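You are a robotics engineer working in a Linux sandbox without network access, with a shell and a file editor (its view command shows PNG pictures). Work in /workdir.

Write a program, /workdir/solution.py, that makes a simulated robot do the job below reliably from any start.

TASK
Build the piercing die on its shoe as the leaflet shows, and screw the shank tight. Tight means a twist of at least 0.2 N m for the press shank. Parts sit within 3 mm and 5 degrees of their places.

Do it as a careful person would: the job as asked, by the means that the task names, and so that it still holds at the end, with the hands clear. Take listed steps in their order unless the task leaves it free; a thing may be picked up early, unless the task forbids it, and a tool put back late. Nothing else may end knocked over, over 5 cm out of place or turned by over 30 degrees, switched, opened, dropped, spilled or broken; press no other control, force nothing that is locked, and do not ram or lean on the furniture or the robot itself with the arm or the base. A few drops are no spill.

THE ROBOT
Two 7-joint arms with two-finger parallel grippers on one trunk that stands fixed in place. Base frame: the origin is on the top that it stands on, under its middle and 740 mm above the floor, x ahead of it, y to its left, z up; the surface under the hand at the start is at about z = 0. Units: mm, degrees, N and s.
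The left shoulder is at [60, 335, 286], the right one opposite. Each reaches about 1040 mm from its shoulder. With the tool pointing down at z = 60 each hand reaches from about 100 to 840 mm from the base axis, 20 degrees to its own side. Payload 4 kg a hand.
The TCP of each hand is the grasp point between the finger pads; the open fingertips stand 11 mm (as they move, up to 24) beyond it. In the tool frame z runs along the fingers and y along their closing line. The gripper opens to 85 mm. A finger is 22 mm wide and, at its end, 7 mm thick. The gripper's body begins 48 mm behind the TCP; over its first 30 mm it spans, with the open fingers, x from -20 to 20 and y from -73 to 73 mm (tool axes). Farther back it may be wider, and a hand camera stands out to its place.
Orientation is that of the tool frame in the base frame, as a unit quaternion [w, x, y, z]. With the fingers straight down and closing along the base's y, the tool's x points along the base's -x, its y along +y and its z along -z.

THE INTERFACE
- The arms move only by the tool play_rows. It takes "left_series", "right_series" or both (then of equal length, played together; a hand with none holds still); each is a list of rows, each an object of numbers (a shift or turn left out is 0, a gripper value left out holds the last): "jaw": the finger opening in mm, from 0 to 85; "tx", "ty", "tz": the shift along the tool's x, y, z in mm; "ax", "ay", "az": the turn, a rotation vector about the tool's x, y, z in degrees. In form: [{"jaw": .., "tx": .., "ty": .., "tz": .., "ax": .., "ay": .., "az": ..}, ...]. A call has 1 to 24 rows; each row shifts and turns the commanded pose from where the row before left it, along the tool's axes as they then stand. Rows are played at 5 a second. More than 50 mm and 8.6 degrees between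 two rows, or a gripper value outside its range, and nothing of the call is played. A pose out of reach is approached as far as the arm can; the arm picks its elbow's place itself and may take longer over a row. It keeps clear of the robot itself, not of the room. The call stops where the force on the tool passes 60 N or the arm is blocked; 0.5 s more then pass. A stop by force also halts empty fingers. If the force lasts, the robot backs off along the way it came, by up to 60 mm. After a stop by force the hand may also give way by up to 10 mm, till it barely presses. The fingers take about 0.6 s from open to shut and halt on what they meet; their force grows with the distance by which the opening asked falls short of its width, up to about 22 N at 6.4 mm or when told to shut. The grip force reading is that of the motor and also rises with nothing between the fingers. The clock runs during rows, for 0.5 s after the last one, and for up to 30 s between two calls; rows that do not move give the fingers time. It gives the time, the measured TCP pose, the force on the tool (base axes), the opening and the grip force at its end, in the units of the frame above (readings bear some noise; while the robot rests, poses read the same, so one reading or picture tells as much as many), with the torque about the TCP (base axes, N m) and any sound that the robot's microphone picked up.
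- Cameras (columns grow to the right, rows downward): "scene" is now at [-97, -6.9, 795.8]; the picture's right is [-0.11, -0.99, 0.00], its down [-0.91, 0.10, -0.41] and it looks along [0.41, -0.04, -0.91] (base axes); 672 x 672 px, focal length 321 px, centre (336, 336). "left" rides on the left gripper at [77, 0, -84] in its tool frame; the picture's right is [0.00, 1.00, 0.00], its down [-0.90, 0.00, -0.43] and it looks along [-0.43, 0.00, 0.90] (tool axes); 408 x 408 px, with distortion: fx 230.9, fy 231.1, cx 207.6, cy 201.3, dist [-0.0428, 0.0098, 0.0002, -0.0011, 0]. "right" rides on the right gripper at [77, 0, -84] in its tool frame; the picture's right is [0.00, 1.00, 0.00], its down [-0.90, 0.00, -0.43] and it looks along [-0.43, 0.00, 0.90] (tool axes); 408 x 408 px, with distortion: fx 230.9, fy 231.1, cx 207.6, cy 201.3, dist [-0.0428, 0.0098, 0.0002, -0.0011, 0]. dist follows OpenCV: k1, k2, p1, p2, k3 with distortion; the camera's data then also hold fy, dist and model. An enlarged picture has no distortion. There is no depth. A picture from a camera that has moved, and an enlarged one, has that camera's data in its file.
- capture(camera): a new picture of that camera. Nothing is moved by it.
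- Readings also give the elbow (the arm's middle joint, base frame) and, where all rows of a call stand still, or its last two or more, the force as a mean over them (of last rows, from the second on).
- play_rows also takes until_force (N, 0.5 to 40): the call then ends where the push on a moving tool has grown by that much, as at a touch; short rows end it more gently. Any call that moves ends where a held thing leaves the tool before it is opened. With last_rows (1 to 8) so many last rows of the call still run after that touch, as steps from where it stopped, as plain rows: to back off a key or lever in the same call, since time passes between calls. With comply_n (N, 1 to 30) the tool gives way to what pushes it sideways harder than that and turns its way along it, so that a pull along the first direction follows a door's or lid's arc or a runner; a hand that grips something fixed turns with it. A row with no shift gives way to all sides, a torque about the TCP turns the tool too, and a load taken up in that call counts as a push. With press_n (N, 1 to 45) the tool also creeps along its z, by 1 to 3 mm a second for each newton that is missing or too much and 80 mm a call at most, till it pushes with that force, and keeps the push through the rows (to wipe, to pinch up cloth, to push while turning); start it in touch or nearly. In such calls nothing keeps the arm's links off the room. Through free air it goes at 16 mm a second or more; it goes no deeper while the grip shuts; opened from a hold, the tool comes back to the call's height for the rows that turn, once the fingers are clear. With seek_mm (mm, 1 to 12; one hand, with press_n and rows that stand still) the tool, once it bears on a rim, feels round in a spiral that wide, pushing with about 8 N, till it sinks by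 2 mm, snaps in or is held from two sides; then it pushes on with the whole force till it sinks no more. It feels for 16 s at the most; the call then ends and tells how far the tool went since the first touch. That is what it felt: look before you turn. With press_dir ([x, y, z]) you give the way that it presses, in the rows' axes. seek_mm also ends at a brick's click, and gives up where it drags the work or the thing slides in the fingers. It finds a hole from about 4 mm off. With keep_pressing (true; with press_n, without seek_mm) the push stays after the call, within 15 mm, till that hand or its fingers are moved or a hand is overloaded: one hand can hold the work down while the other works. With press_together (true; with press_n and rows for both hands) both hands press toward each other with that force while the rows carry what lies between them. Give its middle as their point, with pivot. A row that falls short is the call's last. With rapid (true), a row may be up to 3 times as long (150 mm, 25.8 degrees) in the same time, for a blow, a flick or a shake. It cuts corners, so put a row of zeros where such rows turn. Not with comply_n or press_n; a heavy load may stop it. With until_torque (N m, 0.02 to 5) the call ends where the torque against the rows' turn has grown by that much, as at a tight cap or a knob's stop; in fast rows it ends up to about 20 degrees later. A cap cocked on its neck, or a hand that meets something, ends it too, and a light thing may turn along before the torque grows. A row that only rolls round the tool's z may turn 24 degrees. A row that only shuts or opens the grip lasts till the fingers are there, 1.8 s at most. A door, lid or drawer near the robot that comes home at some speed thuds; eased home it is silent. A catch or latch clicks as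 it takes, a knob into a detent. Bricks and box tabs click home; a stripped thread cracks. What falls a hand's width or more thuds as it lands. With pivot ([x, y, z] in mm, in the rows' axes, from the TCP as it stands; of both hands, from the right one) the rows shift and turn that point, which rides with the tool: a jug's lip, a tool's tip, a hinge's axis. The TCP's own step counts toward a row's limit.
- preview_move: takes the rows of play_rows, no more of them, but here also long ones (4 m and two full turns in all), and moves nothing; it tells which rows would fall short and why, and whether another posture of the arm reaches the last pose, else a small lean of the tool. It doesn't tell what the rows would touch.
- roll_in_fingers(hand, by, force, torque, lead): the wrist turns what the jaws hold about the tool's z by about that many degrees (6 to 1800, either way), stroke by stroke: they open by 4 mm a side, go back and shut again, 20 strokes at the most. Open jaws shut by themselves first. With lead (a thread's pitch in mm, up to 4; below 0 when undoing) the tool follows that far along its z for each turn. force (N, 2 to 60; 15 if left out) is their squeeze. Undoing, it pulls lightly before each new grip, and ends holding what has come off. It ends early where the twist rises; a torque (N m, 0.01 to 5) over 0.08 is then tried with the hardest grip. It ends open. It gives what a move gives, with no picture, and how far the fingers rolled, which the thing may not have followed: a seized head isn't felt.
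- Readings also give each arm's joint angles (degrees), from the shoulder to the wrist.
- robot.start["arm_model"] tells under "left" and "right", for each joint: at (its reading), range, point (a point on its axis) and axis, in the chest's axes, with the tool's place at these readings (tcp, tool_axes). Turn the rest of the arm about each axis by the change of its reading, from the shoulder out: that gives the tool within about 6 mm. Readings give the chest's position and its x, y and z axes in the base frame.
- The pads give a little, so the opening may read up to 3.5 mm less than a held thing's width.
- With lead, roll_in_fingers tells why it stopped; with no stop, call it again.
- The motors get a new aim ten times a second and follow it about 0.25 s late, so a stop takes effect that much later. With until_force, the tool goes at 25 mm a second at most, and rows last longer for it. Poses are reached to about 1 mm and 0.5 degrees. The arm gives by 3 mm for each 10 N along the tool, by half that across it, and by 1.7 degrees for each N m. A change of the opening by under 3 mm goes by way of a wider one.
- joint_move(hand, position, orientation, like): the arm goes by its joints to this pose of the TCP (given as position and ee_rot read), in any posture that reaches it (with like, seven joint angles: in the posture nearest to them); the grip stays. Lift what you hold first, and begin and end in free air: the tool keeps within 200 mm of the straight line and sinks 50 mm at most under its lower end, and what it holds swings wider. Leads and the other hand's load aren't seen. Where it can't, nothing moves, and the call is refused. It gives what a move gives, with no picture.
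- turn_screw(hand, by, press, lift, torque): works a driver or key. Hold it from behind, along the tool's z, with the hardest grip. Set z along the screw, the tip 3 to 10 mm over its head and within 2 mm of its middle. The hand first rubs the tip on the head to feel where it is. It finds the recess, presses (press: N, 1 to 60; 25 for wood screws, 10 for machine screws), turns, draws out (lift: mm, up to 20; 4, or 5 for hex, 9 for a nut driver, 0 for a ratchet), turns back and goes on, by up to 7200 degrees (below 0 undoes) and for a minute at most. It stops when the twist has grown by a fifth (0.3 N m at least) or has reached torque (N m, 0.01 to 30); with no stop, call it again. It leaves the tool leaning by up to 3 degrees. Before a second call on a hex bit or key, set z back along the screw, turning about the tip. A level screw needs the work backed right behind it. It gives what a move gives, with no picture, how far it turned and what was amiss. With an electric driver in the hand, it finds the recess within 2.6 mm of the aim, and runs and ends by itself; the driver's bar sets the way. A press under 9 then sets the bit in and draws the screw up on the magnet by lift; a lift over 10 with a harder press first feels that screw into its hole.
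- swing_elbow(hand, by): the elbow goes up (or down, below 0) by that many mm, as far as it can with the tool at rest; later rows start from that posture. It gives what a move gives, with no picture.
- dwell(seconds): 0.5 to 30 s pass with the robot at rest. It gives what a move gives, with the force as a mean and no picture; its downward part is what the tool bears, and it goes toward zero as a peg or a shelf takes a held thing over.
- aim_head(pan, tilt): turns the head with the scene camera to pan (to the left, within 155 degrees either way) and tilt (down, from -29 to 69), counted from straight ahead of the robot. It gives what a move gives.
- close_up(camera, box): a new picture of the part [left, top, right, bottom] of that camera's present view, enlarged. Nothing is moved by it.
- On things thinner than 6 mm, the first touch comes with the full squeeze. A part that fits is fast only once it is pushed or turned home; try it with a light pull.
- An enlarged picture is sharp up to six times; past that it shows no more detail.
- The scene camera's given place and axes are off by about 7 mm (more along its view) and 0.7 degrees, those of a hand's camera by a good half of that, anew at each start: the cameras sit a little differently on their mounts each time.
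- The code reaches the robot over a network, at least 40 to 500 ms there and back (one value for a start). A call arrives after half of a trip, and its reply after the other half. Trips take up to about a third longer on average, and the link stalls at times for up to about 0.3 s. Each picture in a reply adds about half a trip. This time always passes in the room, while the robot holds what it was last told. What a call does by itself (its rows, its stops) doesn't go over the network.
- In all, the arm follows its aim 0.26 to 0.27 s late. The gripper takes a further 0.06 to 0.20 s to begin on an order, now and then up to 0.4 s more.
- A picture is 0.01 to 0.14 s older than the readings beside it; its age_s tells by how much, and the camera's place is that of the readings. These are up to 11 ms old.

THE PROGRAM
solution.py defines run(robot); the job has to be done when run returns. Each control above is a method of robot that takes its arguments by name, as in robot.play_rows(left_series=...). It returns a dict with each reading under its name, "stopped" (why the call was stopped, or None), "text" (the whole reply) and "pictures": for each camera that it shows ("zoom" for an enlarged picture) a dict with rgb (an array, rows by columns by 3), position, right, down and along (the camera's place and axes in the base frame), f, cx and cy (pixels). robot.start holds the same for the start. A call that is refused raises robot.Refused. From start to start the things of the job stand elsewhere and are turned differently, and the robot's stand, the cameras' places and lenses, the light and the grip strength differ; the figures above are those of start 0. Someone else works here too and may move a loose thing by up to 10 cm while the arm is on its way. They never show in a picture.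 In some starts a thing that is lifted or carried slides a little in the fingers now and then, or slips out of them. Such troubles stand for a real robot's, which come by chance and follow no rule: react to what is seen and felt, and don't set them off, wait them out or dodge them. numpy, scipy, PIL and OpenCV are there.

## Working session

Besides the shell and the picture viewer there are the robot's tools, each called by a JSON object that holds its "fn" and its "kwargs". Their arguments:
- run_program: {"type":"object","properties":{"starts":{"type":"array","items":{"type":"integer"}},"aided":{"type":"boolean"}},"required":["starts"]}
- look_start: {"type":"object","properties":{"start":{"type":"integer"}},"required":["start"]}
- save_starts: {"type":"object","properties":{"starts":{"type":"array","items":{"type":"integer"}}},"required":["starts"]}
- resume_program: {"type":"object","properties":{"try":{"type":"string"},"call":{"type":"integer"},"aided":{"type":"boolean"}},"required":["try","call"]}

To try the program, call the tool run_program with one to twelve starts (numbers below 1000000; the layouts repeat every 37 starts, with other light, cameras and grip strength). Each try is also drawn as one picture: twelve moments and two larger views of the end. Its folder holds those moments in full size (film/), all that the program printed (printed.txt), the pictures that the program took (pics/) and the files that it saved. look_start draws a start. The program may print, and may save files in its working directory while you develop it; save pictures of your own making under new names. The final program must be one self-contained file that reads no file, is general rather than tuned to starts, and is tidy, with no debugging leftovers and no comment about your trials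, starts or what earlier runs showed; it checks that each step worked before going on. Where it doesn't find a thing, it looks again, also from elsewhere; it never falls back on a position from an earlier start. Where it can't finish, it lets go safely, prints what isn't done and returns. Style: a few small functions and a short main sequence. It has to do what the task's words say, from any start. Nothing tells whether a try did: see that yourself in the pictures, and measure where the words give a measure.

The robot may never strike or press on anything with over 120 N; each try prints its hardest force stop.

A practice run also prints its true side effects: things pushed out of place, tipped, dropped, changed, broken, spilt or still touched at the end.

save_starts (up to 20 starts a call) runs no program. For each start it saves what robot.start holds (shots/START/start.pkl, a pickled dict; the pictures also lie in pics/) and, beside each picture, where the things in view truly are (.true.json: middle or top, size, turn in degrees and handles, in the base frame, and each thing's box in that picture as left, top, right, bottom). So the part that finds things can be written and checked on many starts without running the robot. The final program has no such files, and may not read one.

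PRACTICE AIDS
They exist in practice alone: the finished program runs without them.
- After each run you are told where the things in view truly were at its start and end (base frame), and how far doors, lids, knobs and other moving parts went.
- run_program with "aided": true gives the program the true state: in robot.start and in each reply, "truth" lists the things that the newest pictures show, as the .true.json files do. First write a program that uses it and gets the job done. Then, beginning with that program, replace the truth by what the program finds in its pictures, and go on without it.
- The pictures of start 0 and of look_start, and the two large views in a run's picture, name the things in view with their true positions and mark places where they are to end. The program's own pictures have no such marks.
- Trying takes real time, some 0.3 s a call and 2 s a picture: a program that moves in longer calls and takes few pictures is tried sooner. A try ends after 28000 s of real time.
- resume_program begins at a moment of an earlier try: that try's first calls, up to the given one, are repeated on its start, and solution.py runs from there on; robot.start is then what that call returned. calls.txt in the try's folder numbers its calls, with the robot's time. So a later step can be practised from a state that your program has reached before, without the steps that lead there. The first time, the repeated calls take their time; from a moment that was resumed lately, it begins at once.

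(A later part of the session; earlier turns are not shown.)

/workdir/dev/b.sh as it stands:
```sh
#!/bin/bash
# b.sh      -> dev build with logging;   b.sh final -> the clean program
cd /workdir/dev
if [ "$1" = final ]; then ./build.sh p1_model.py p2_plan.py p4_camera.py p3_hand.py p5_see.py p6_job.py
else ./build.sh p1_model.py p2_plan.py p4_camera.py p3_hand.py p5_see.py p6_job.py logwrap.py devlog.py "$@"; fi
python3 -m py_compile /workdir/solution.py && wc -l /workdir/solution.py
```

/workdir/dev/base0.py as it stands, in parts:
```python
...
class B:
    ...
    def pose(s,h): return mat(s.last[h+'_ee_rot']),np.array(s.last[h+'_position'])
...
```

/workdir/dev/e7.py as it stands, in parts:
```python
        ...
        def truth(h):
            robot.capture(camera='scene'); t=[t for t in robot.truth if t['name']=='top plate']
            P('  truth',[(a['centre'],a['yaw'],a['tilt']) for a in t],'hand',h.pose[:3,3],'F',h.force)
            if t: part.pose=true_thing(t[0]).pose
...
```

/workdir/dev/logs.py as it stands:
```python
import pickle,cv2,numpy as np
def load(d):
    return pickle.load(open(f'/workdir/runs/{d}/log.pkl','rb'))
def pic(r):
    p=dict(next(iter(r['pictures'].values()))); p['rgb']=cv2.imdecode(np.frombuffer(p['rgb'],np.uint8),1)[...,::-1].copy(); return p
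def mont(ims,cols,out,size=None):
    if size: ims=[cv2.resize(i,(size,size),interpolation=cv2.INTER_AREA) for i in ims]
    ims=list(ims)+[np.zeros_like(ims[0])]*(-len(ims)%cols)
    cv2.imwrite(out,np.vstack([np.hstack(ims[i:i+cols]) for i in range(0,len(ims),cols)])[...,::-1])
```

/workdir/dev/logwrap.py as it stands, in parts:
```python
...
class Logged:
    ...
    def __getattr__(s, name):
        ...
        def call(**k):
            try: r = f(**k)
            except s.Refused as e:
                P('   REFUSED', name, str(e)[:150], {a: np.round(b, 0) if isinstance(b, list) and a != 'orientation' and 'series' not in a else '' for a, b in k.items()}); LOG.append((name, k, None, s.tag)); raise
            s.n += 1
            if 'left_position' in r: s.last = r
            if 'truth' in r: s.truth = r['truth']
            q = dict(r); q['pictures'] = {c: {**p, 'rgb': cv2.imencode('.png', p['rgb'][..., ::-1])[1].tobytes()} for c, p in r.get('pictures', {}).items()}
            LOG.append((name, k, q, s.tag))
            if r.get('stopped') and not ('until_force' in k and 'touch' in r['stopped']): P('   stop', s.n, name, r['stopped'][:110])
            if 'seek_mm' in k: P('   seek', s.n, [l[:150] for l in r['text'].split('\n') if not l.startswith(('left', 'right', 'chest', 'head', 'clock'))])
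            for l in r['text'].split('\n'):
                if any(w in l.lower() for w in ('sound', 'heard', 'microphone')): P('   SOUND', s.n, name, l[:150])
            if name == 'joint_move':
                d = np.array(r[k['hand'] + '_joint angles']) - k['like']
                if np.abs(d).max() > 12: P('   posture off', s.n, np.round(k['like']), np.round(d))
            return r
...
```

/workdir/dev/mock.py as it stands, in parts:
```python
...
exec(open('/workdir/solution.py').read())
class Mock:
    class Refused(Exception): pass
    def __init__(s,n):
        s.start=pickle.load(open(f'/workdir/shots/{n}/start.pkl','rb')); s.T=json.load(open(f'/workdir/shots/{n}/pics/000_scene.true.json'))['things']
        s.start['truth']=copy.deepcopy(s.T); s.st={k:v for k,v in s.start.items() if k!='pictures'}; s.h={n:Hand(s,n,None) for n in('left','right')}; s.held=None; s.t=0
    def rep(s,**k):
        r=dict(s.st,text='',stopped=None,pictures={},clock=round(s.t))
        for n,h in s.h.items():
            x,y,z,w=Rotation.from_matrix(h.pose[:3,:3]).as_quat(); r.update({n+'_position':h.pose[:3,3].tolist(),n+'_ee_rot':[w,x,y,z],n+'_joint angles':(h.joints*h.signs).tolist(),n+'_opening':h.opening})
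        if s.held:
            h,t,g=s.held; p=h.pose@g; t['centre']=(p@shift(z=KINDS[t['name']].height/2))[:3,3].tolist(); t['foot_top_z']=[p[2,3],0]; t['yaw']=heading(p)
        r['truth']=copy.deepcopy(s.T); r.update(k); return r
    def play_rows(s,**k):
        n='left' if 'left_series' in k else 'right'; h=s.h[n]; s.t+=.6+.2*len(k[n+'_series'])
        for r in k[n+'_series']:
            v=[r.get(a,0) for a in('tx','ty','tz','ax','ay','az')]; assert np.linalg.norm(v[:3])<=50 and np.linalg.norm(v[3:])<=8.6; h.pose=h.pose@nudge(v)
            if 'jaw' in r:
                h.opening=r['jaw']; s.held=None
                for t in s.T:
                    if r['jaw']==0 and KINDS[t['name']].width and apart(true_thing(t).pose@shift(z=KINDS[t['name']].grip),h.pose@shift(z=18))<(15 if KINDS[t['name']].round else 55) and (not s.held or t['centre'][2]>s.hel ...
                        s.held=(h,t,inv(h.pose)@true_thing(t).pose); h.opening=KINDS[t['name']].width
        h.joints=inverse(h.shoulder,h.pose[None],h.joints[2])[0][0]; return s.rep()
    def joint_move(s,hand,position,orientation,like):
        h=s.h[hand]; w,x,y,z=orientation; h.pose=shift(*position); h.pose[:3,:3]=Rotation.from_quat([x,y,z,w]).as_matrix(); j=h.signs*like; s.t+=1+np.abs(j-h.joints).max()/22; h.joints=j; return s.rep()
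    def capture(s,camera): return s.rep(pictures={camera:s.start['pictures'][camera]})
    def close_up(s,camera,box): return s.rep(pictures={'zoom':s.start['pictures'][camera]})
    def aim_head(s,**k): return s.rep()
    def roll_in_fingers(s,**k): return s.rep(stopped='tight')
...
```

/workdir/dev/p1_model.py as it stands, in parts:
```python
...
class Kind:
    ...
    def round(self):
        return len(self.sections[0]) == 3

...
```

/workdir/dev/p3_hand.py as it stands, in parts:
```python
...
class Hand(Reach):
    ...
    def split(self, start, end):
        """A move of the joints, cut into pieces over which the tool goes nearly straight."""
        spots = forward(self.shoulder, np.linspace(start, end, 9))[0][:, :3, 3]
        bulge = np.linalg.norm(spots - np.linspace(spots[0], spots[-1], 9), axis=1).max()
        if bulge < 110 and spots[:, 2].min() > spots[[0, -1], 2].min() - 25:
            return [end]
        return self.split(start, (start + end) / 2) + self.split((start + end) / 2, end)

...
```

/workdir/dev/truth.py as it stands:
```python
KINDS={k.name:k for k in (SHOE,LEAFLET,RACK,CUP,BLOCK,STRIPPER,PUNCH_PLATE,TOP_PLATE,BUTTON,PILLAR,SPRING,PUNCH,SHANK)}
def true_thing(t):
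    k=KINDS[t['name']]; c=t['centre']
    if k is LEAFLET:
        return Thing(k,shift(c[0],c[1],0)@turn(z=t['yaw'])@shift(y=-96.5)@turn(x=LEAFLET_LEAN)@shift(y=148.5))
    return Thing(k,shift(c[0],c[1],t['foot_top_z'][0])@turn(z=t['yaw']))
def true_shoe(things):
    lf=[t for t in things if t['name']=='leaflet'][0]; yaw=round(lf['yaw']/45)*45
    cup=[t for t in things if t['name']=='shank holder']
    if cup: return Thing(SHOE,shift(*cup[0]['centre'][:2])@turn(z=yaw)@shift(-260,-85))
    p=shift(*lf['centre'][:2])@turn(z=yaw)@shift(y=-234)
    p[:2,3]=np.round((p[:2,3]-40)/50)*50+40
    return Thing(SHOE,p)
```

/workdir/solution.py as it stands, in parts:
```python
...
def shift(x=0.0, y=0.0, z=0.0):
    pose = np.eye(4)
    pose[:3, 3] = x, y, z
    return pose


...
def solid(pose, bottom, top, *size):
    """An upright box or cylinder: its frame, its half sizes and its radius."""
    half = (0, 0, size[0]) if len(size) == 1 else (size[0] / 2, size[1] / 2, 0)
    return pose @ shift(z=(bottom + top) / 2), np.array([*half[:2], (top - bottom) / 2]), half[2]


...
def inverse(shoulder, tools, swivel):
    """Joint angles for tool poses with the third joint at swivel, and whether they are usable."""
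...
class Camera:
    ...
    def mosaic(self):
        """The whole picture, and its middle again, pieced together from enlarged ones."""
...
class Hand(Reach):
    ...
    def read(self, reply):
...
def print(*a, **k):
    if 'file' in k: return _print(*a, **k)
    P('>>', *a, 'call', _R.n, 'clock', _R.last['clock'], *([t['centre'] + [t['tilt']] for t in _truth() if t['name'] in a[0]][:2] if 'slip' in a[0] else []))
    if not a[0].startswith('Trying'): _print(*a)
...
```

```bash
cd /workdir; grep -h -i -E "stop|touch" runs/010_start6/printed.txt runs/007_start0/printed.txt | cut -c1-200 | head -8; cat > dev/names.py <<'E'
import ast,builtins,sys,symtable
src=open('/workdir/solution.py').read(); top=symtable.symtable(src,'s','exec'); G={s.get_name() for s in top.get_symbols() if s.is_assigned() or s.is_imported() or s.is_namespace()}; used=set()
def walk(t):
    for s in t.get_symbols():
        if s.is_global() and s.is_referenced() or t is top and s.is_referenced():
            used.add(s.get_name())
            if s.get_name() not in G and not hasattr(builtins,s.get_name()): print('undefined',s.get_name(),'in',t.get_name())
    for c in t.get_children(): walk(c)
walk(top); print('unused',G-used)
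tree=ast.parse(src); attrs={n.attr for n in ast.walk(tree) if isinstance(n,ast.Attribute) and isinstance(n.ctx,ast.Load)}
print('unused members',{f.name for c in ast.walk(tree) if isinstance(c,ast.ClassDef) for f in c.body if isinstance(f,ast.FunctionDef) and f.name not in attrs and f.name[0]!='_'}|{n.attr for n in ast.walk(tree) if isinstance(n,ast.Attribute) and isinstance(n.ctx,ast.Store) and n.attr not in attrs})
E
python3 dev/names.py
python3 - <<'E'
p='/workdir/dev/mock.py'; s=open(p).read()
s=s.replace("class Mock:","""exec(open('/workdir/dev/truth.py').read())
def find_shoe(cell):
    T=cell.robot.start['truth']; sh=true_shoe(T); cell.scene.things=[sh]+[true_thing(t) for t in T if t['name']=='leaflet']; cell.scene.bench=solid(sh.pose@shift(y=-60),-200,0,1300,800); return cell.head.mosaic()[1]
def calibrate(*a): pass
def review(scene,view):
    if len(scene.things)==2: scene.things+=[true_thing(t) for t in _R.start['truth'] if t['name']!='leaflet']
fit=lambda v,k,p,*a,**kw:p
match=lambda *a:1
tint=lambda *a:[1]
class Mock:""")
s=s.replace("        h.joints=inverse(h.shoulder,h.pose[None],h.joints[2])[0][0]; return s.rep()","""        h.joints=inverse(h.shoulder,h.pose[None],h.joints[2])[0][0]
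        if 'until_torque' in k: return s.rep(**{n+'_ft_torque':[0,0,.3]})
        return s.rep(stopped='touch' if k.get('until_force')==5 else None)""")
open(p,'w').write(s)
E
export OMP_NUM_THREADS=1; time python3 dev/mock.py 0 2500
```

```text
undefined _R in _truth
undefined _R in _tag
undefined _R in lambda
undefined _R in lambda
undefined _R in lambda
undefined _R in _rev
undefined _R in lambda
undefined _R in _loc
undefined _R in _held
undefined _R in _conf
undefined _R in print
undefined _R in run
unused {'_tm'}
unused members set()
The die is built and its shank is tight.
die spring l c5 [157. -34.  50.] lean -0  call 179
   locate 8 die spring m 0 err [0. 0. 0.] call 181
   held m 0 moved [0. 0. 0.] tilt 0.0 err [0. 0. 0.] 0 call 187
   held m 0 moved [0. 0. 0.] tilt 0.0 err [0. 0. 0.] 0 call 190
   seated m 0 err [0. 0. 1.] 0 call 195
   locate 12 die spring m 0 err [0. 0. 0.] call 200
plan die spring l c5 [330. 161.  50.] lean -0  call 201
   locate 8 die spring m 0 err [0. 0. 0.] call 203
   held m 0 moved [0. 0. 0.] tilt 0.0 err [0. 0. 0.] 0 call 209
   held m 0 moved [-0. -0.  0.] tilt 0.0 err [-0. -0.  0.] 0 call 212
   seated m 0 err [-0.  0.  1.] 0 call 217
   locate 12 punch plate m 0 err [0. 0. 0.] call 222
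plan punch plate l c2 [ 120. -149.   24.] lean 10  call 223
   locate 8 punch plate m 0 err [0. 0. 0.] call 225
   held m 0 moved [-0.  0.  0.] tilt 0.0 err [-0. -0.  0.] 0 call 231
   held m 0 moved [ 0. -0.  0.] tilt 0.0 err [ 0. -0.  0.] 0 call 234
   seated m 0 err [ 0. -0.  1.] 0 call 239
   locate 12 round punch m 0 err [ 0.   0.  -0.5] call 244
plan round punch l c2 [ 488. -128.   65.] lean -0  call 245
   locate 8 round punch m 0 err [ 0.   0.  -0.5] call 247
   held m 0 moved [-0. -0.  0.] tilt 0.0 err [-0. -0.  0.] 0 call 253
   held m 0 moved [0. 0. 0.] tilt 0.0 err [-0. -0.  0.] 0 call 256
   seated m 0 err [-0.  -0.  -6.8] 0 call 261
   locate 12 round punch m 0 err [ 0.   0.  -0.5] call 266
plan round punch l c2 [241.  49.  65.] lean -0  call 267
   locate 8 round punch m 0 err [ 0.   0.  -0.5] call 269
   held m 0 moved [-0.  0.  0.] tilt 0.0 err [-0. -0.  0.] 0 call 275
   held m 0 moved [ 0. -0.  0.] tilt 0.0 err [ 0. -0. -0.] 0 call 278
   seated m 0 err [ 0.  -0.  -6.8] 0 call 283
   locate 12 top plate m 0 err [0. 0. 0.] call 290
plan top plate r c6 [ 286. -318.   25.] lean -20  call 291
   locate 8 top plate m 0 err [0. 0. 0.] call 293
   held m 0 moved [ 0. -0.  0.] tilt 0.0 err [ 0. -0.  0.] 0 call 299
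   held m 0 moved [ 0. -0.  0.] tilt 0.0 err [ 0. -0.  0.] 0 call 302
   seated m 0 err [ 0. -0.  1.] 0 call 307
   locate 12 press shank m 0 err [ 0.  0. -0.] call 311
plan press shank r c0 [ 458. -369.   69.] lean -0  call 312
   locate 8 press shank m 0 err [ 0.  0. -0.] call 314
   held m 0 moved [0. 0. 0.] tilt 0.0 err [0. 0. 0.] 0 call 320
   held m 0 moved [ 0. -0.  0.] tilt 0.0 err [ 0. -0.  0.] 0 call 323
   seated m 0 err [0. 0. 1.] 0 call 328
   stop 332 roll_in_fingers tight
   twist 0.29
   pushed press shank -7.0
>> The die is built and its shank is tight. call 340 clock 362

real	0m15.892s
user	0m14.878s
sys	0m0.539s
```

```bash
cd /workdir; grep -r -h -i -o -E ".{0,60}(has grown|grew|touch|until_force|push on).{0,100}" runs/0{03,04,05,06,07,08,10}*/printed.txt runs/010*/out.txt 2>/dev/null | head -8; python3 - <<'E'
exec(open('/workdir/dev/logs.py').read())
for d in ('012_start0','012_start2','012_start6','012_start12'):
  for n,k,r,t in load(d):
    if r and 'until_force' in k:
        h='left' if 'left_series' in k else 'right'
        ex={a:b for a,b in r.items() if not a.startswith(('left','right','chest','head','text','truth','clock','pictures','stops so')) and b}
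        if ex or abs(r[h+'_contact_force'][2])>6: print(d,k['until_force'],r[h+'_contact_force'],ex)
E
```

```text
step [0, 0, -30] {'until_force': 4} moved [  0.7   0.  -25.2] at [329.8 379.6  10.8] [0.0, -0.001, 1.0, 0.0] F [0.7, 0.0, 1.0] Non
step [0, 0, -30] {'until_force': 4} moved [ -0.4  -0.9 -15. ] at [330.  379.6  20.4] [0.0, 0.0, 1.0, 0.0] F [1.3, -0.1, 0.4] None 
step [0, 0, -30] {'until_force': 4} moved [  0.1  -0.4 -11.4] at [329.4 380.1  23.9] [-0.001, 0.003, 1.0, 0.0] F [0.1, -1.0, 1.8] 
step [0, 0, -30] {'until_force': 4} moved [  0.6  -0.1 -11.2] at [329.9 380.3  24. ] [0.0, 0.0, 1.0, 0.0] F [-0.2, 0.0, 0.9] None 
```

```bash
cd /workdir; grep -r -h -E "until_force" runs/0*/printed.txt | cut -c100-400 | head -12; grep -n -i -E "touch|until_force" dev/e7.py dev/base0.py | cut -c1-260; head -c 1500 runs/010_start6/printed.txt
```

```text
1.0, 0.0] F [0.7, 0.0, 1.0] None stopped in row 14 (left hand): the force on the tool changed by as much as was asked; the commanded pose now lies on the row's line, as far along as the tool got 23.1
, 0.0] F [1.3, -0.1, 0.4] None stopped in row 9 (left hand): the force on the tool changed by as much as was asked; the commanded pose now lies on the row's line, as far along as the tool got 33.4
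, 1.0, 0.0] F [0.1, -1.0, 1.8] None stopped in row 8 (left hand): the force on the tool changed by as much as was asked; the commanded pose now lies on the row's line, as far along as the tool got 42.2
, 0.0] F [-0.2, 0.0, 0.9] None stopped in row 8 (left hand): the force on the tool changed by as much as was asked; the commanded pose now lies on the row's line, as far along as the tool got 51.0
dev/e7.py:26:            h.glide(shift(z=-12)@o.tool,step=3,until_force=6); P(' sunk',h.pose[2,3]-o.tool[2,3]+3); truth(h)
dev/e7.py:42:            h.glide(o.tool,step=5,until_force=8); h.jaws(72); h.rise(110); truth(h)
```

```bash
cd /workdir; grep -n "moved" dev/*.py | grep -v -E "p[0-9]_|devlog|aided" | cut -c1-420
```

```text
dev/e3.py:7:        print('step',d,k,'moved',np.round(b.pose(h)[1]-p,2),'at',b.pose(h)[1],r[h+'_ee_rot'],'F',r[h+'_contact_force'],r.get(h+'_mean force'),r['stopped'],r['clock'])
```

```bash
cd /workdir; sed -i "s/'touch' in r\['stopped'\]/'as was asked' in r['stopped']/" dev/logwrap.py; dev/b.sh
```

```text
1504 /workdir/solution.py
```

{"fn": "run_program", "kwargs": {"starts": [0,6,7,12,14,19], "aided": true}}

```text
start 0: the program ran to its end; ended at 878 s after 463 calls; force stops 0; side effects: pd shank is still touched; picture: runs/014_start0/film.png
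truly, at the start (base frame, mm): guide pillar middle [412.0, 313.0, 74.0], turned -72.0 degrees; die button middle [304.0, 107.0, 8.0], turned -121.0 degrees; die spring middle [330.0, 161.0, 25.0], turned -26.0 degrees; round punch middle [488.0, -128.0, 29.0], turned 9.0 degrees; guide pillar middle [426.0, 270.0, 74.0], turned -72.0 degrees; die button middle [116.0, 76.0, 8.0], turned -37.0 degrees; die spring middle [157.0, -34.0, 25.0], turned -67.0 degrees; round punch middle [241.0, 49.0, 29.0], turned -157.0 degrees; die block middle [284.0, 267.0, 8.0], turned 177.0 degrees; stripper bridge middle [272.0, -38.0, 7.0], turned -91.0 degrees; punch plate middle [119.0, -150.0, 8.0], turned -140.0 degrees; top plate middle [285.0, -321.0, 8.0], turned -106.0 degrees; press shank middle [458.0, -369.0, 34.0], turned -85.0 degrees; shank holder middle [475.0, -300.0, 17.0], turned -90.0 degrees; pillar holder middle [430.0, 256.0, 17.0], turned -72.0 degrees; leaflet middle [624.0, -40.0, 133.0], turned -90.0 degrees
truly, at the end (base frame, mm): guide pillar middle [389.0, -119.0, 66.0], turned -85.0 degrees; die button middle [390.0, -20.0, 33.0], turned -131.0 degrees; die spring middle [390.0, 38.0, 55.0], turned -21.0 degrees; round punch middle [389.0, -24.0, 127.0], turned -17.0 degrees; guide pillar middle [390.0, 38.0, 66.0], turned -82.0 degrees; die spring middle [390.0, -120.0, 55.0], turned 16.0 degrees; die block middle [390.0, -40.0, 33.0], turned 90.0 degrees; stripper bridge middle [390.0, -40.0, 48.0], turned -90.0 degrees; punch plate middle [389.0, -45.0, 136.0], turned -90.0 degrees; top plate middle [388.0, -46.0, 152.0], turned -90.0 degrees; press shank middle [388.0, -47.0, 168.0], turned -9.0 degrees; leaflet middle [624.0, -40.0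, 133.0], turned -90.0 degrees; shank holder middle [475.0, -300.0, 17.0], turned -90.0 degrees; pillar holder middle [430.0, 256.0, 17.0], turned -72.0 degrees
The die is built and its shank is tight.

start 6: the program ran to its end; ended at 753 s after 518 calls; force stops 0; side effects: none; picture: runs/014_start6/film.png
truly, at the start (base frame, mm): guide pillar middle [295.0, 175.0, 74.0], turned -1.0 degrees; die button middle [750.0, 163.0, 8.0], turned -164.0 degrees; die spring middle [631.0, 183.0, 25.0], turned 117.0 degrees; round punch middle [287.0, -29.0, 29.0], turned -37.0 degrees; guide pillar middle [340.0, 173.0, 74.0], turned -1.0 degrees; die button middle [562.0, 172.0, 8.0], turned -64.0 degrees; die spring middle [492.0, -4.0, 25.0], turned -105.0 degrees; round punch middle [298.0, 250.0, 29.0], turned -155.0 degrees; die block middle [617.0, -54.0, 8.0], turned -179.0 degrees; stripper bridge middle [190.0, -37.0, 7.0], turned 12.0 degrees; punch plate middle [864.0, -185.0, 8.0], turned -18.0 degrees; top plate middle [975.0, 15.0, 8.0], turned -111.0 degrees; press shank middle [724.0, 51.0, 34.0], turned -64.0 degrees; pillar holder middle [355.0, 173.0, 17.0], turned -1.0 degrees; leaflet middle [590.0, 324.0, 133.0], turned 0.0 degrees
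truly, at the end (base frame, mm): guide pillar middle [512.0, 90.0, 66.0], turned 30.0 degrees; die button middle [570.0, 90.0, 33.0], turned -166.0 degrees; die spring middle [669.0, 90.0, 55.0], turned 86.0 degrees; round punch middle [610.0, 91.0, 78.0], turned -9.0 degrees; guide pillar middle [668.0, 90.0, 66.0], turned 120.0 degrees; die button middle [610.0, 90.0, 33.0], turned 23.0 degrees; die spring middle [512.0, 89.0, 55.0], turned -180.0 degrees; round punch middle [570.0, 90.0, 78.0], turned 154.0 degrees; die block middle [590.0, 90.0, 33.0], turned -180.0 degrees; stripper bridge middle [590.0, 90.0, 48.0], turned 0.0 degrees; punch plate middle [590.0, 90.0, 88.0], turned 0.0 degrees; top plate middle [973.0, 12.0, 8.0], turned -112.0 degrees; press shank middle [724.0, 51.0, 34.0], turned -64.0 degrees; shank holder middle [850.0, 175.0, 17.0], turned 0.0 degrees
Stopped: the top plate could not be seated. Not done: top plate, press shank, tightening the shank

start 7: the program ran to its end; ended at 1395 s after 521 calls; force stops 0; side effects: none; picture: runs/014_start7/film.png
truly, at the start (base frame, mm): guide pillar middle [196.0, 121.0, 74.0], turned 4.0 degrees; die button middle [615.0, -24.0, 8.0], turned 100.0 degrees; die spring middle [528.0, -58.0, 25.0], turned -110.0 degrees; round punch middle [374.0, 165.0, 29.0], turned 59.0 degrees; guide pillar middle [241.0, 124.0, 74.0], turned 4.0 degrees; die button middle [306.0, -108.0, 8.0], turned -9.0 degrees; die spring middle [674.0, 181.0, 25.0], turned 176.0 degrees; round punch middle [354.0, -74.0, 29.0], turned 77.0 degrees; die block middle [246.0, 331.0, 8.0], turned 31.0 degrees; stripper bridge middle [186.0, -19.0, 7.0], turned -83.0 degrees; punch plate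 middle [845.0, -128.0, 8.0], turned 35.0 degrees; top plate middle [986.0, 112.0, 8.0], turned -85.0 degrees; press shank middle [769.0, 47.0, 34.0], turned 171.0 degrees; leaflet middle [590.0, 323.0, 133.0], turned 0.0 degrees; pillar holder middle [256.0, 125.0, 17.0], turned 4.0 degrees
truly, at the end (base frame, mm): guide pillar middle [512.0, 90.0, 66.0], turned -56.0 degrees; die button middle [610.0, 90.0, 33.0], turned 120.0 degrees; die spring middle [512.0, 91.0, 55.0], turned -105.0 degrees; round punch middle [610.0, 89.0, 78.0], turned 62.0 degrees; guide pillar middle [668.0, 90.0, 66.0], turned 109.0 degrees; die spring middle [669.0, 90.0, 55.0], turned 160.0 degrees; round punch middle [570.0, 89.0, 78.0], turned 145.0 degrees; die block middle [590.0, 90.0, 33.0], turned 0.0 degrees; stripper bridge middle [590.0, 90.0, 48.0], turned 0.0 degrees; punch plate middle [590.0, 90.0, 88.0], turned 0.0 degrees; top plate middle [983.0, 111.0, 8.0], turned -84.0 degrees; press shank middle [769.0, 47.0, 34.0], turned 171.0 degrees; shank holder middle [850.0, 175.0, 17.0], turned 0.0 degrees
Stopped: the top plate could not be seated. Not done: top plate, press shank, tightening the shank

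start 12: the program ran to its end; ended at 1055 s after 527 calls; force stops 0; side effects: none; picture: runs/014_start12/film.png
truly, at the start (base frame, mm): guide pillar middle [908.0, -181.0, 74.0], turned -175.0 degrees; die button middle [661.0, 93.0, 8.0], turned -82.0 degrees; die spring middle [602.0, 16.0, 25.0], turned -111.0 degrees; round punch middle [659.0, -30.0, 29.0], turned 9.0 degrees; guide pillar middle [863.0, -185.0, 74.0], turned -175.0 degrees; die button middle [556.0, 129.0, 8.0], turned 8.0 degrees; die spring middle [555.0, 228.0, 25.0], turned -121.0 degrees; round punch middle [705.0, -92.0, 29.0], turned -5.0 degrees; die block middle [882.0, 46.0, 8.0], turned -58.0 degrees; stripper bridge middle [615.0, -180.0, 7.0], turned 171.0 degrees; punch plate middle [194.0, 144.0, 8.0], turned 158.0 degrees; top plate middle [278.0, 0.0, 8.0], turned -19.0 degrees; press shank middle [447.0, 74.0, 34.0], turned -131.0 degrees; leaflet middle [510.0, -324.0, 133.0], turned 180.0 degrees; shank holder middle [250.0, -175.0, 17.0], turned 180.0 degrees
truly, at the end (base frame, mm): guide pillar middle [432.0, -90.0, 66.0], turned 156.0 degrees; die button middle [490.0, -90.0, 33.0], turned -76.0 degrees; die spring middle [588.0, -90.0, 55.0], turned -113.0 degrees; round punch middle [530.0, -90.0, 78.0], turned -39.0 degrees; guide pillar middle [588.0, -90.0, 66.0], turned 168.0 degrees; die button middle [530.0, -90.0, 33.0], turned -18.0 degrees; die spring middle [432.0, -90.0, 55.0], turned -173.0 degrees; die block middle [510.0, -90.0, 33.0], turned 0.0 degrees; stripper bridge middle [510.0, -90.0, 48.0], turned -180.0 degrees; punch plate middle [510.0, -90.0, 88.0], turned 0.0 degrees; top plate middle [510.0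, -91.0, 104.0], turned 0.0 degrees; press shank middle [510.0, -90.0, 120.0], turned -162.0 degrees; leaflet middle [510.0, -324.0, 133.0], turned 180.0 degrees; shank holder middle [250.0, -175.0, 17.0], turned 180.0 degrees; pillar holder middle [848.0, -186.0, 17.0], turned -175.0 degrees
Stopped: the shank does not get tight. Not done: tightening the shank

start 14: the program ran to its end; ended at 1524 s after 595 calls; force stops 0; side effects: none; picture: runs/014_start14/film.png
truly, at the start (base frame, mm): guide pillar middle [207.0, 111.0, 74.0], turned -20.0 degrees; die button middle [658.0, 1.0, 8.0], turned 52.0 degrees; die spring middle [771.0, 4.0, 25.0], turned 174.0 degrees; round punch middle [509.0, -53.0, 29.0], turned 62.0 degrees; guide pillar middle [249.0, 95.0, 74.0], turned -20.0 degrees; die button middle [821.0, -13.0, 8.0], turned 54.0 degrees; die spring middle [642.0, 189.0, 25.0], turned -122.0 degrees; round punch middle [460.0, -58.0, 29.0], turned 23.0 degrees; die block middle [561.0, -171.0, 8.0], turned 35.0 degrees; stripper bridge middle [345.0, -64.0, 7.0], turned -151.0 degrees; punch plate middle [859.0, -172.0, 8.0], turned -59.0 degrees; top plate middle [972.0, 146.0, 8.0], turned -108.0 degrees; press shank middle [755.0, 172.0, 34.0], turned -17.0 degrees; leaflet middle [590.0, 323.0, 133.0], turned 0.0 degrees; pillar holder middle [263.0, 90.0, 17.0], turned -20.0 degrees
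truly, at the end (base frame, mm): guide pillar middle [512.0, 90.0, 66.0], turned -20.0 degrees; die spring middle [512.0, 90.0, 55.0], turned 143.0 degrees; round punch middle [610.0, 90.0, 78.0], turned 94.0 degrees; guide pillar middle [668.0, 90.0, 66.0], turned 115.0 degrees; die spring middle [668.0, 89.0, 55.0], turned -122.0 degrees; round punch middle [571.0, 90.0, 78.0], turned 63.0 degrees; die block middle [590.0, 90.0, 33.0], turned 0.0 degrees; stripper bridge middle [590.0, 90.0, 48.0], turned -180.0 degrees; punch plate middle [590.0, 90.0, 88.0], turned 0.0 degrees; top plate middle [522.0, -59.0, 8.0], turned -180.0 degrees; press shank middle [755.0, 172.0, 34.0], turned -17.0 degrees; pillar holder middle [263.0, 90.0, 17.0], turned -20.0 degrees; leaflet middle [590.0, 323.0, 133.0], turned 0.0 degrees
Stopped: the top plate could not be seated. Not done: top plate, press shank, tightening the shank

start 19: the program ran to its end; ended at 937 s after 504 calls; force stops 0; side effects: none; picture: runs/014_start19/film.png
truly, at the start (base frame, mm): guide pillar middle [432.0, 252.0, 74.0], turned -88.0 degrees; die button middle [254.0, -243.0, 8.0], turned 107.0 degrees; die spring middle [181.0, -173.0, 25.0], turned 14.0 degrees; round punch middle [276.0, 28.0, 29.0], turned 75.0 degrees; guide pillar middle [433.0, 207.0, 74.0], turned -88.0 degrees; die button middle [586.0, 192.0, 8.0], turned 50.0 degrees; die spring middle [295.0, -176.0, 25.0], turned -97.0 degrees; round punch middle [599.0, 243.0, 29.0], turned -66.0 degrees; die block middle [128.0, 42.0, 8.0], turned -172.0 degrees; stripper bridge middle [340.0, 139.0, 7.0], turned -110.0 degrees; punch plate middle [213.0, -391.0, 8.0], turned 85.0 degrees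; top plate middle [323.0, -396.0, 8.0], turned -94.0 degrees; press shank middle [415.0, -411.0, 34.0], turned -115.0 degrees; leaflet middle [597.0, -90.0, 133.0], turned -88.0 degrees; shank holder middle [475.0, -350.0, 17.0], turned -90.0 degrees; pillar holder middle [434.0, 192.0, 17.0], turned -88.0 degrees
truly, at the end (base frame, mm): guide pillar middle [390.0, -168.0, 66.0], turned -175.0 degrees; die button middle [390.0, -70.0, 33.0], turned 109.0 degrees; die spring middle [390.0, -169.0, 55.0], turned 45.0 degrees; round punch middle [390.0, -70.0, 78.0], turned 101.0 degrees; guide pillar middle [390.0, -12.0, 66.0], turned -115.0 degrees; die button middle [390.0, -110.0, 33.0], turned 99.0 degrees; die spring middle [390.0, -11.0, 55.0], turned -4.0 degrees; round punch middle [390.0, -110.0, 78.0], turned -81.0 degrees; die block middle [390.0, -90.0, 33.0], turned 90.0 degrees; stripper bridge middle [390.0, -90.0, 48.0], turned -90.0 degrees; punch plate middle [390.0, -90.0, 88.0], turned 90.0 degrees; top plate middle [390.0, -90.0, 104.0], turned -90.0 degrees; press shank middle [390.0, -90.0, 120.0], turned -40.0 degrees; leaflet middle [597.0, -90.0, 133.0], turned -88.0 degrees; shank holder middle [475.0, -350.0, 17.0], turned -90.0 degrees; pillar holder middle [434.0, 192.0, 17.0], turned -88.0 degrees
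Stopped: the shank does not get tight. Not done: tightening the shank
```

```bash
cd /workdir; cut -c1-200 runs/014_start0/out.txt; echo; cut -c1-170 runs/014_start19/out.txt | grep -v "^plan"
```

```text
ready shoe [390.3 -39.7] yaw 90.2 [-1.3 -4.3 -8.6  0.1  0.7 -0.2] [ 0.6  0.  -1.4 -0.1 -0.5 -0.4] [2.5 5.9 5.2 0.3 0.7 0. ] clock 71.3
FIND die block call 37
  found; lacks [] call 45 clock 83.3
   GONE die button [115.3  75.8   0. ] err [-0.7 -0.2  0. ] call 48
plan die block l c6 [286. 267.  25.] lean -10  call 50
FIND die button call 70
   NEW die button [115.3  75.8   0. ] up err [-0.7 -0.2  0. ] 0 call 79
  found; lacks [] call 79 clock 143.7
plan die button l c3 [304. 107.  30.] lean -0  call 84
plan die button l c5 [118.  76.  30.] lean -10  call 111
plan stripper bridge l c2 [272. -38.  24.] lean -0  call 139
plan guide pillar l c0 [426. 271. 130.] lean -0  call 167
plan guide pillar l c0 [412. 313. 130.] lean -0  call 195
   held m 0.61 moved [ 0.1 -0.1  0.1] tilt 0.2 err [0.5 1.7 0.2] 0 call 209
plan die spring l c5 [330. 161.  50.] lean -0  call 222
   seated m 0.8 err [ 0.1  1.3 -0. ] 0 call 244
plan die spring l c5 [157. -34.  50.] lean -0  call 250
   stop 260 play_rows stopped in row 6 (left hand): the held thing left the tool; the commanded pose is now the measured one
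>> Trying again: the die spring slipped out of the fingers. call 260 clock 360.4 [390.0, 37.0, 55.0, 0] [184.0, 23.0, 13.0, 90]
FIND die spring call 260
   NEW die spring [193.7  45.9  13. ] lying -114 err [-0.5  0.1  0. ] 90 call 269
  found; lacks [] call 269 clock 366.6
plan die spring l c14 [176.   6.  27.] lean -40  call 275
   held m 0.85 moved [ 0.1 -0.1 -0.3] tilt 89.3 err [-0.1  0.3  0.5] 90 call 286
   held m 0.93 moved [ 0.7  1.3 -0.6] tilt 0.7 err [ 0.3  0.9 -0.7] 179 call 291
   seated m 0.61 err [ 0.5  1.3 -0. ] 180 call 299
plan punch plate l c2 [ 120. -149.   24.] lean 10  call 307
plan round punch l c2 [ 487. -128.   65.] lean -0  call 335
   held m 0.27 moved [ -0.1   0.1 -10. ] tilt 0.0 err [ 0.5 -0.4  2.2] 2 call 346
   held m 0.32 moved [-0.   0.1 -2.1] tilt 0.1 err [ 0.4 -1.3 -0. ] 2 call 349
   stop 355 play_rows stopped in row 2 (left hand): it sank and bears again, or is held from two sides; the commanded pose is now th
   seek 355 ['the left tool went since the first touch: [0.3, 0.2, -50.0]', 'stopped in row 2 (left hand): it sank and bears again, or is held from two sides; the commanded pose is now the measured on
plan round punch l c2 [241.  50.  65.] lean -0  call 363
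plan top plate r c6 [ 286. -318.   25.] lean -20  call 393
plan press shank r c0 [ 458. -369.   69.] lean -0  call 420
   pushed press shank -0.9
   stop 448 roll_in_fingers the twist at the wrist rose to the torque asked for
   twist 0.19
   stop 454 roll_in_fingers it turns too hard, or the strokes slip, at about 0.33 N m
   twist 0.24
   pushed press shank -16.2
>> The die is built and its shank is tight. call 462 clock 876.7

ready shoe [390.2 -89.4] yaw 90.8 [ 9.3 -8.7  4.5  0.1 -0.6 -0.7] [-1.9 -0.2  1.8  0.6  0.2 -0.4] [-4.   0.9  2.8 -0.   0.3 -0.5] clock 68.0
FIND die block call 37
   OFF top plate [ 328.1 -396.9    0. ] [ 5.1 -0.9 -0. ] call 45
   OFF punch plate [ 218.  -393.2    0. ] [ 5.  -2.2 -0. ] call 45
   OFF die button [581.7 195.    0. ] [-4.3  3.   0. ] call 45
   OFF guide pillar [427.1 253.4  13. ] [-4.9  1.4  0. ] call 45
   OFF press shank [ 421.1 -410.5    0. ] [6.1 0.5 0. ] call 45
   OFF round punch [593.4 246.6   0. ] [-5.6  3.6 -0.5] call 45
  found; lacks [] call 45 clock 78.9
   locate 8 die button m 0.99 err [0.3 2.  0. ] call 84
   seated m 0.73 err [1.3 0.7 0. ] 0 call 219
   locate 8 die spring m 0.94 err [-0.5  1.7  0. ] call 227
>> Trying again: the hand cannot set the die spring down as it holds it. call 236 clock 318.8
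   seated m 0.74 err [ 1.3 -0.3  0. ] 0 call 302
   GONE round punch [278.6  28.3   0. ] err [ 2.6  0.3 -0.5] call 308
>> Trying again: the punch plate is not where it was. call 312 clock 439.7
FIND punch plate call 313
   NEW punch plate [ 257.2 -309.7    0. ] up err [ 3.2 -1.7  0. ] 0 call 321
   NEW round punch [275.4  27.2   0. ] up err [-0.6 -0.8 -0.5] 0 call 321
  found; lacks [] call 321 clock 444.6
   seated m 0.84 err [-0.1  1.6 -0.5] 0 call 377
   seek 462 ['the right tool went since the first touch: [1.2, 0.6, 0.0]']
   stop 473 roll_in_fingers the twist at the wrist rose to the torque asked for
   stop 476 play_rows stopped in row 10 (right hand): the torque grew by the amount asked; the commanded pose is now the measured on
   twist -0.20
   stop 478 roll_in_fingers the twist at the wrist rose to the torque asked for
   stop 481 play_rows stopped in row 11 (right hand): the torque grew by the amount asked; the commanded pose is now the measured on
   twist 0.05
   stop 483 roll_in_fingers the twist at the wrist rose to the torque asked for
   stop 486 play_rows stopped in row 11 (right hand): the torque grew by the amount asked; the commanded pose is now the measured on
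   twist 0.08
   stop 488 roll_in_fingers the twist at the wrist rose to the torque asked for
   stop 491 play_rows stopped in row 11 (right hand): the torque grew by the amount asked; the commanded pose is now the measured on
   twist -0.05
   stop 493 roll_in_fingers the twist at the wrist rose to the torque asked for
   stop 496 play_rows stopped in row 11 (right hand): the torque grew by the amount asked; the commanded pose is now the measured on
   twist -0.08
   stop 498 roll_in_fingers the twist at the wrist rose to the torque asked for
   stop 501 play_rows stopped in row 11 (right hand): the torque grew by the amount asked; the commanded pose is now the measured on
   twist -0.23
>> Stopped: the shank does not get tight. Not done: tightening the shank call 502 clock 935.4
```

```bash
cd /workdir; for s in 6 7 12 14; do echo "== $s"; cut -c1-150 runs/014_start$s/out.txt | grep -v -E "^plan .* c[0-9] .*[0-9]  call|FIND die block|found; lacks \[\]" | awk '{k=$0; gsub(/[0-9.-]+/,"",k); gsub(/ +/," ",k); if (c[k]++<3) print}' ; done
```

```text
== 6
ready shoe [590.3  90.1] yaw 0.6 [10.1 -5.4 -3.2 -0.2 -0.7 -0.8] [ 2.2  1.5  4.1  0.1 -0.  -1.2] [ 1.8  1.3 -0.2  0.1  0.3 -0.6] clock 69.7
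   stop 71 play_rows stopped in row 2 (right hand): it sank and bears again, or is held from two sides; the commanded pose is now t
   seek 71 ['the right tool went since the first touch: [-0.3, -0.1, -26.4]', 'stopped in row 2 (right hand): it sank and bears again, or is held from
   locate 8 stripper bridge m 0.82 err [-0.2  1.8  0. ] call 140
   SOUND 148 play_rows heard: thud
>> Trying again: the stripper bridge slipped out of the fingers. call 148 clock 225.9 [189.0, -36.0, 15.0, 0]
FIND stripper bridge call 148
   stop 149 joint_move stopped (left hand): the held thing left the tool; the commanded pose is now the measured one
   posture off 149 [ 19.  13. -12.  69.  -2.  75. -78.] [ 50.   6.  11.  39.   3. -22.  -5.]
>> Trying again: the left arm was stopped: stopped (left hand): the held thing left the tool; the commanded pose is now the measured one. call 149 clo
FIND stripper bridge call 149
   NEW stripper bridge [189.3 -41.1   0. ] up err [ 0.3 -5.1  0. ] 0 call 159
   locate 8 guide pillar m 0.7 err [0.7 2.2 0. ] call 194
   stop 212 play_rows stopped in row 2 (left hand): it sank and bears again, or is held from two sides; the commanded pose is now th
   seek 212 ['the left tool went since the first touch: [-1.4, -2.1, -19.7]', 'stopped in row 2 (left hand): it sank and bears again, or is held from 
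   locate 8 die spring m 0.95 err [-1.9  2.   0. ] call 248
   seated m 0.86 err [-0.7  1.8 -0. ] 0 call 265
plan top plate r c2 [939. -62.  44.] lean 45 DRAG [-140.    0.] call 391
>> Trying again: the fingertips missed the top plate. call 396 clock 549.0
plan top plate r c2 [939. -62.  44.] lean 45 DRAG [-140.    0.] call 402
>> Trying again: the fingertips missed the top plate. call 407 clock 569.3
plan top plate r c2 [938. -63.  44.] lean 45 DRAG [-140.    0.] call 413
>> Trying again: the fingertips missed the top plate. call 418 clock 587.6
>> Stopped: the top plate could not be seated. Not done: top plate, press shank, tightening the shank call 516 clock 749.9
== 7
ready shoe [590.4  89.5] yaw -0.1 [ -7.  -11.2  -2.8  -0.9  -0.1  -0.5] [ 2.5  1.1 -3.2 -0.5 -0.6 -0.4] [ 0.8 -0.5  1.2  0.2  0.2  0.1] clock 69.9
  found; lacks ['pillar holder'] call 47 clock 81.6
   locate 12 die block m -1 err [-1.  3. -0.] call 52
plan die block r c2 [273. 346.  45.] lean 35 DRAG [  70. -121.] call 53
   dragged err [11.1  6.3 -0. ] yaw -49 -10.0 force [-0.4  2.5  8.6]
   GONE die block [321.1 253.3  -0. ] err [11.1  6.3 -0. ] call 66
   NEW die block [310.9 245.6   0. ] up err [ 0.9 -1.4  0. ] 0 call 66
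>> Trying again: the die block is not where it was. call 66 clock 145.4
   locate 8 stripper bridge m 0.87 err [5.8 8.6 0. ] call 156
>> Trying again: the stripper bridge has moved. call 156 clock 248.2
   GONE stripper bridge [178.8 -30.4   0. ] err [40.8 62.6  0. ] call 160
   NEW stripper bridge [137.9 -93.1   0. ] up err [-0.1 -0.1  0. ] 0 call 160
>> Trying again: the stripper bridge is not where it was. call 160 clock 251.8
   seated m 0.65 err [ 0.4 -1.3  0. ] 0 call 304
   NEW pillar holder [255.8 124.7   0. ] up err [-0.2 -0.3 -0.5] 0 call 340
plan top plate l c2 [970. 190.  44.] lean 45 DRAG [ -70. -121.] call 400
>> Trying again: the fingertips missed the top plate. call 405 clock 619.6
plan top plate l c2 [970. 190.  44.] lean 45 DRAG [ -70. -121.] call 411
>> Trying again: the fingertips missed the top plate. call 414 clock 689.3
plan top plate l c2 [970. 190.  44.] lean 45 DRAG [ -70. -121.] call 420
>> Trying again: the fingertips missed the top plate. call 425 clock 760.6
   locate 12 top plate m -1 err [-0.4  0.2  0. ] call 517
>> Trying again: the left hand was held up on its way. call 519 clock 1391.1
>> Stopped: the top plate could not be seated. Not done: top plate, press shank, tightening the shank call 519 clock 1391.1
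== 12
ready shoe [509.8 -90.3] yaw 0.1 [ -0.3  -4.6 -11.9   0.1   0.4  -0.4] [ 2.9 -2.2 -2.5 -0.1 -0.3 -0.2] [-3.6 -0.5 -2.2 -0.2 -0.3  0.1] clock 76.6
  found; lacks ['guide pillar'] call 45 clock 89.3
plan die block l c2 [860.  74.  45.] lean 35 DRAG [-121.  -70.] call 51
   dragged err [-10.5  15.4   0. ] yaw -161 -20.0 force [1.1 1.  7.4]
   GONE die block [773.5  13.4   0. ] err [-10.5  15.4   0. ] call 65
   NEW die block [783.8  -2.8   0. ] up err [-0.2 -0.8 -0. ] 0 call 65
>> Trying again: the die block is not where it was. call 65 clock 151.8
FIND guide pillar call 181
   OFF pillar holder [ 838.6 -187.3    0. ] [-9.4 -1.3 -0.5] call 193
   NEW guide pillar [ 862.9 -185.    13. ] up err [-0.1  0.   0. ] 0 call 202
   NEW guide pillar [ 907.9 -180.8   13. ] up err [-0.1  0.2  0. ] 0 call 202
   seated m 0.9 err [-0.2 -1.3  0. ] 0 call 349
   stop 421 play_rows stopped in row 6 (right hand): the held thing left the tool; the commanded pose is now the measured one
>> Trying again: the top plate slipped out of the fingers. call 421 clock 677.1 [280.0, 4.0, 8.0, 0]
FIND top plate call 421
   NEW top plate [278.6   4.5   0. ] up err [-1.4  0.5  0. ] 0 call 431
   seated m 0.85 err [-0.2 -1.3  0. ] 0 call 460
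   stop 496 roll_in_fingers the twist at the wrist rose to the torque asked for
   stop 499 play_rows stopped in row 3 (right hand): the torque grew by the amount asked; the commanded pose is now the measured one
   twist 0.14
   stop 501 roll_in_fingers the twist at the wrist rose to the torque asked for
   stop 504 play_rows stopped in row 3 (right hand): the torque grew by the amount asked; the commanded pose is now the measured one
   twist -0.12
   stop 506 roll_in_fingers the twist at the wrist rose to the torque asked for
   stop 509 play_rows stopped in row 3 (right hand): the torque grew by the amount asked; the commanded pose is now the measured one
   twist -0.05
>> Stopped: the shank does not get tight. Not done: tightening the shank call 525 clock 1053.0
== 14
ready shoe [590.   90.1] yaw -0.1 [-0.1 -4.1 -1.4  0.6 -0.  -0.3] [-5.1  3.4 -7.5  0.1  0.5 -0.5] [ 0.8 -0.8  4.8 -0.3  0.  -0.1] clock 73.5
  found; lacks ['press shank'] call 45 clock 86.4
plan die button l c6 [815. -11.  30.] lean 30 STAGE [590. -60.   0.] call 108
plan punch plate r c2 [ 820. -105.   45.] lean 20 DRAG [-121.   70.] call 309
   dragged err [ 1.3 11.3  0. ] yaw 141 -52.0 force [ 2.3 -0.6  9.6]
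>> Trying again: the right hand was held up on its way. call 324 clock 515.9
   SOUND 340 play_rows heard: thud
>> Trying again: the punch plate slipped out of the fingers. call 340 clock 535.0 [756.0, -96.0, 8.0, 0]
FIND punch plate call 340
   stop 341 joint_move stopped (right hand): the held thing left the tool; the commanded pose is now the measured one
   posture off 341 [ 16.  18.   1.  55.  14.  93. -42.] [ 16.  48.   1. -30.  14.  -8. -42.]
>> Trying again: the right arm was stopped: stopped (right hand): the held thing left the tool; the commanded pose is now the measured one. call 341 c
FIND punch plate call 341
   NEW punch plate [756.2 -96.9   0. ] up err [ 0.2 -0.9  0. ] 0 call 350
  found; lacks ['press shank'] call 350 clock 542.0
   OFF round punch [498.5 -59.6   0. ] [-10.5  -6.6  -0.5] call 354
   held m 0.54 moved [-0.   0.2 -1.3] tilt 0.3 err [-1.6 -0.2 -1.8] 1 call 398
plan top plate l c2 [939.  75.  44.] lean 45 DRAG [-121.  -70.] call 443
>> Trying again: the fingertips missed the top plate. call 448 clock 740.3
plan top plate l c2 [938.  75.  44.] lean 45 DRAG [-121.  -70.] call 454
>> Trying again: the fingertips missed the top plate. call 459 clock 811.9
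plan top plate l c2 [938.  76.  44.] lean 45 DRAG [-121.  -70.] call 465
>> Trying again: the fingertips missed the top plate. call 470 clock 883.4
   dragged err [ 4.5 -8.1  0. ] yaw 43 -128.0 force [1.2 0.3 7. ]
plan top plate r c20 [840.  24.  24.] lean 50 STAGE [520. -60.   0.] call 570
   held m 0.85 moved [-0.   0.5 -2.4] tilt 0.7 err [-2.2  0.  -0.3] 1 call 586
>> Stopped: the top plate could not be seated. Not done: top plate, press shank, tightening the shank call 593 clock 1521.5
```

```bash
cd /workdir; cat > dev/calls.py <<'E'
import sys
exec(open('/workdir/dev/logs.py').read())
np.set_printoptions(suppress=True,precision=1,linewidth=200)
L=[e for e in load(sys.argv[1]) if e[2]]
for j in range(int(sys.argv[2]),min(len(L),int(sys.argv[3]))+1):
    n,k,r,t=L[j-1]
    if 'left_position' in r:
        h=k.get('hand') or ('left' if 'left_series' in k else 'right'); S=k.get(h+'_series',[])
        print(j,n[:5],h[0],len(S) or '',[a for a in k if a[:5] in('until','press','seek_')][:1] or '',S[0].get('jaw','') if S else '',r[h+'_position'],r[h+'_opening'],'F',r[h+'_contact_force'],'T',r[h+'_ft_torque'][2],np.round(r[h+'_joint angles']).astype(int) if len(sys.argv)>4 else '',(r['stopped'] or '').split(';')[0][-60:])
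    else: print(j,n,t and t['tag'])
E
python3 dev/calls.py 014_start0 440 463; python3 dev/calls.py 014_start19 469 483
```

```text
440 play_ r 1  17.0 [389.9, -39.6, 212.6] 16.9 F [-0.1, -0.5, 0.3] T 0.01  
441 play_ r 8 ['until_force']  [390.5, -39.5, 187.1] 17.1 F [-0.1, 0.1, 1.5] T -0.01  hand): the force on the tool changed by as much as was asked
442 play_ r 2   [391.4, -39.9, 217.4] 17.1 F [0.2, -0.4, -0.3] T 0.01  
443 play_ r 1  43.0 [391.4, -39.9, 217.1] 43.1 F [0.6, -0.2, 0.7] T -0.01  
444 joint r    [390.4, -39.6, 249.4] 43.1 F [0.2, -0.4, 0.2] T 0.0  
445 play_ r 15 ['until_force']  [390.0, -39.8, 164.9] 43.1 F [-1.0, -0.2, 0.1] T 0.0  
446 roll_ r    [389.9, -40.5, 160.6] 38.1 F [-1.0, -0.4, -0.1] T 0.0  
447 roll_ r    [390.2, -40.4, 157.2] 38.1 F [0.3, 1.2, -0.7] T 0.01  
448 roll_ r    [390.8, -40.6, 156.1] 38.7 F [0.1, -0.1, 0.3] T 0.02  the twist at the wrist rose to the torque asked for
449 play_ r 24   [390.7, -40.4, 155.7] 38.7 F [1.0, 0.1, 0.7] T -0.04  
450 play_ r 6   [391.3, -40.6, 156.4] 38.7 F [-0.8, -0.3, 0.4] T 0.01  
451 play_ r 1  0.0 [391.2, -40.8, 156.4] 24.7 F [0.0, 0.2, 0.6] T 0.03  
452 play_ r 12 ['until_torque']  [390.4, -40.3, 156.4] 24.7 F [-1.0, -0.2, 0.5] T 0.22  
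453 play_ r 1  43.0 [390.7, -40.5, 156.4] 43.3 F [0.0, 0.0, 0.6] T 0.0  
454 roll_ r    [389.7, -39.8, 157.7] 38.5 F [-1.2, -0.5, 0.0] T -0.02  it turns too hard, or the strokes slip, at about 0.33 N m
455 play_ r 23   [389.9, -40.8, 157.7] 38.5 F [0.2, -0.6, 0.3] T 0.01  
456 play_ r 1  0.0 [390.0, -40.4, 157.8] 24.4 F [0.2, 2.6, -0.6] T 0.0  
457 play_ r 12 ['until_torque']  [386.3, -46.5, 160.8] 24.8 F [5.5, 24.2, 5.8] T 0.24  
458 play_ r 1  43.0 [386.0, -45.2, 160.3] 43.3 F [0.1, -1.2, 0.0] T 0.02  
459 play_ r 3   [386.1, -45.0, 160.4] 43.3 F [0.5, 0.0, 0.3] T 0.02  
460 play_ r 1  17.0 [385.7, -42.5, 161.5] 25.3 F [0.8, 6.5, 1.7] T 0.08  
461 play_ r 3 ['until_force']  [385.4, -42.4, 161.8] 25.3 F [1.2, 6.2, 0.2] T 0.03  hand): the force on the tool changed by as much as was asked
462 play_ r 2   [385.3, -46.3, 184.9] 24.7 F [0.6, 1.7, -10.8] T 0.03  
463 play_ r 2   [385.0, -48.3, 209.4] 24.7 F [0.6, 1.7, -9.6] T 0.02  
469 play_ r 14 ['until_force']  [390.1, -89.7, 163.4] 42.9 F [0.8, 0.7, -0.2] T -0.02  
470 play_ r 1   [390.1, -89.2, 165.0] 42.9 F [-0.3, 0.5, 1.9] T -0.01  
471 roll_ r    [389.8, -89.5, 161.6] 38.0 F [-0.7, -0.5, -1.5] T -0.04  
472 roll_ r    [390.1, -89.8, 158.0] 38.0 F [0.2, 0.0, 0.1] T 0.02  
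473 roll_ r    [389.6, -90.3, 155.5] 38.0 F [0.2, -0.4, -0.4] T -0.02  the twist at the wrist rose to the torque asked for
474 play_ r 8   [388.9, -89.1, 156.3] 38.0 F [1.7, 0.2, -0.1] T 0.03  
475 play_ r 1  0.0 [389.6, -89.3, 156.3] 24.6 F [-0.8, -0.9, -0.4] T 0.04  
476 play_ r 12 ['until_torque']  [389.8, -89.4, 156.3] 24.4 F [0.2, 0.3, 0.2] T -0.16   in row 10 (right hand): the torque grew by the amount asked
477 play_ r 1  43.0 [389.8, -89.4, 156.2] 42.9 F [1.2, 0.1, -0.1] T -0.01  
478 roll_ r    [389.9, -89.1, 156.2] 37.8 F [-0.5, 0.4, 0.3] T 0.0  the twist at the wrist rose to the torque asked for
479 play_ r 3   [390.1, -89.6, 156.4] 37.8 F [0.7, -0.3, -0.5] T 0.01  
480 play_ r 1  0.0 [389.9, -89.7, 156.4] 24.9 F [-0.2, -0.4, 0.3] T 0.0  
481 play_ r 12 ['until_torque']  [390.1, -89.1, 156.5] 24.6 F [-1.2, 0.3, -0.3] T 0.05   in row 11 (right hand): the torque grew by the amount asked
482 play_ r 1  43.0 [390.3, -89.3, 156.7] 43.0 F [-0.4, 0.8, -0.1] T -0.01  
483 roll_ r    [389.9, -89.4, 156.5] 37.9 F [0.4, 0.9, -1.0] T 0.01  the twist at the wrist rose to the torque asked for
```

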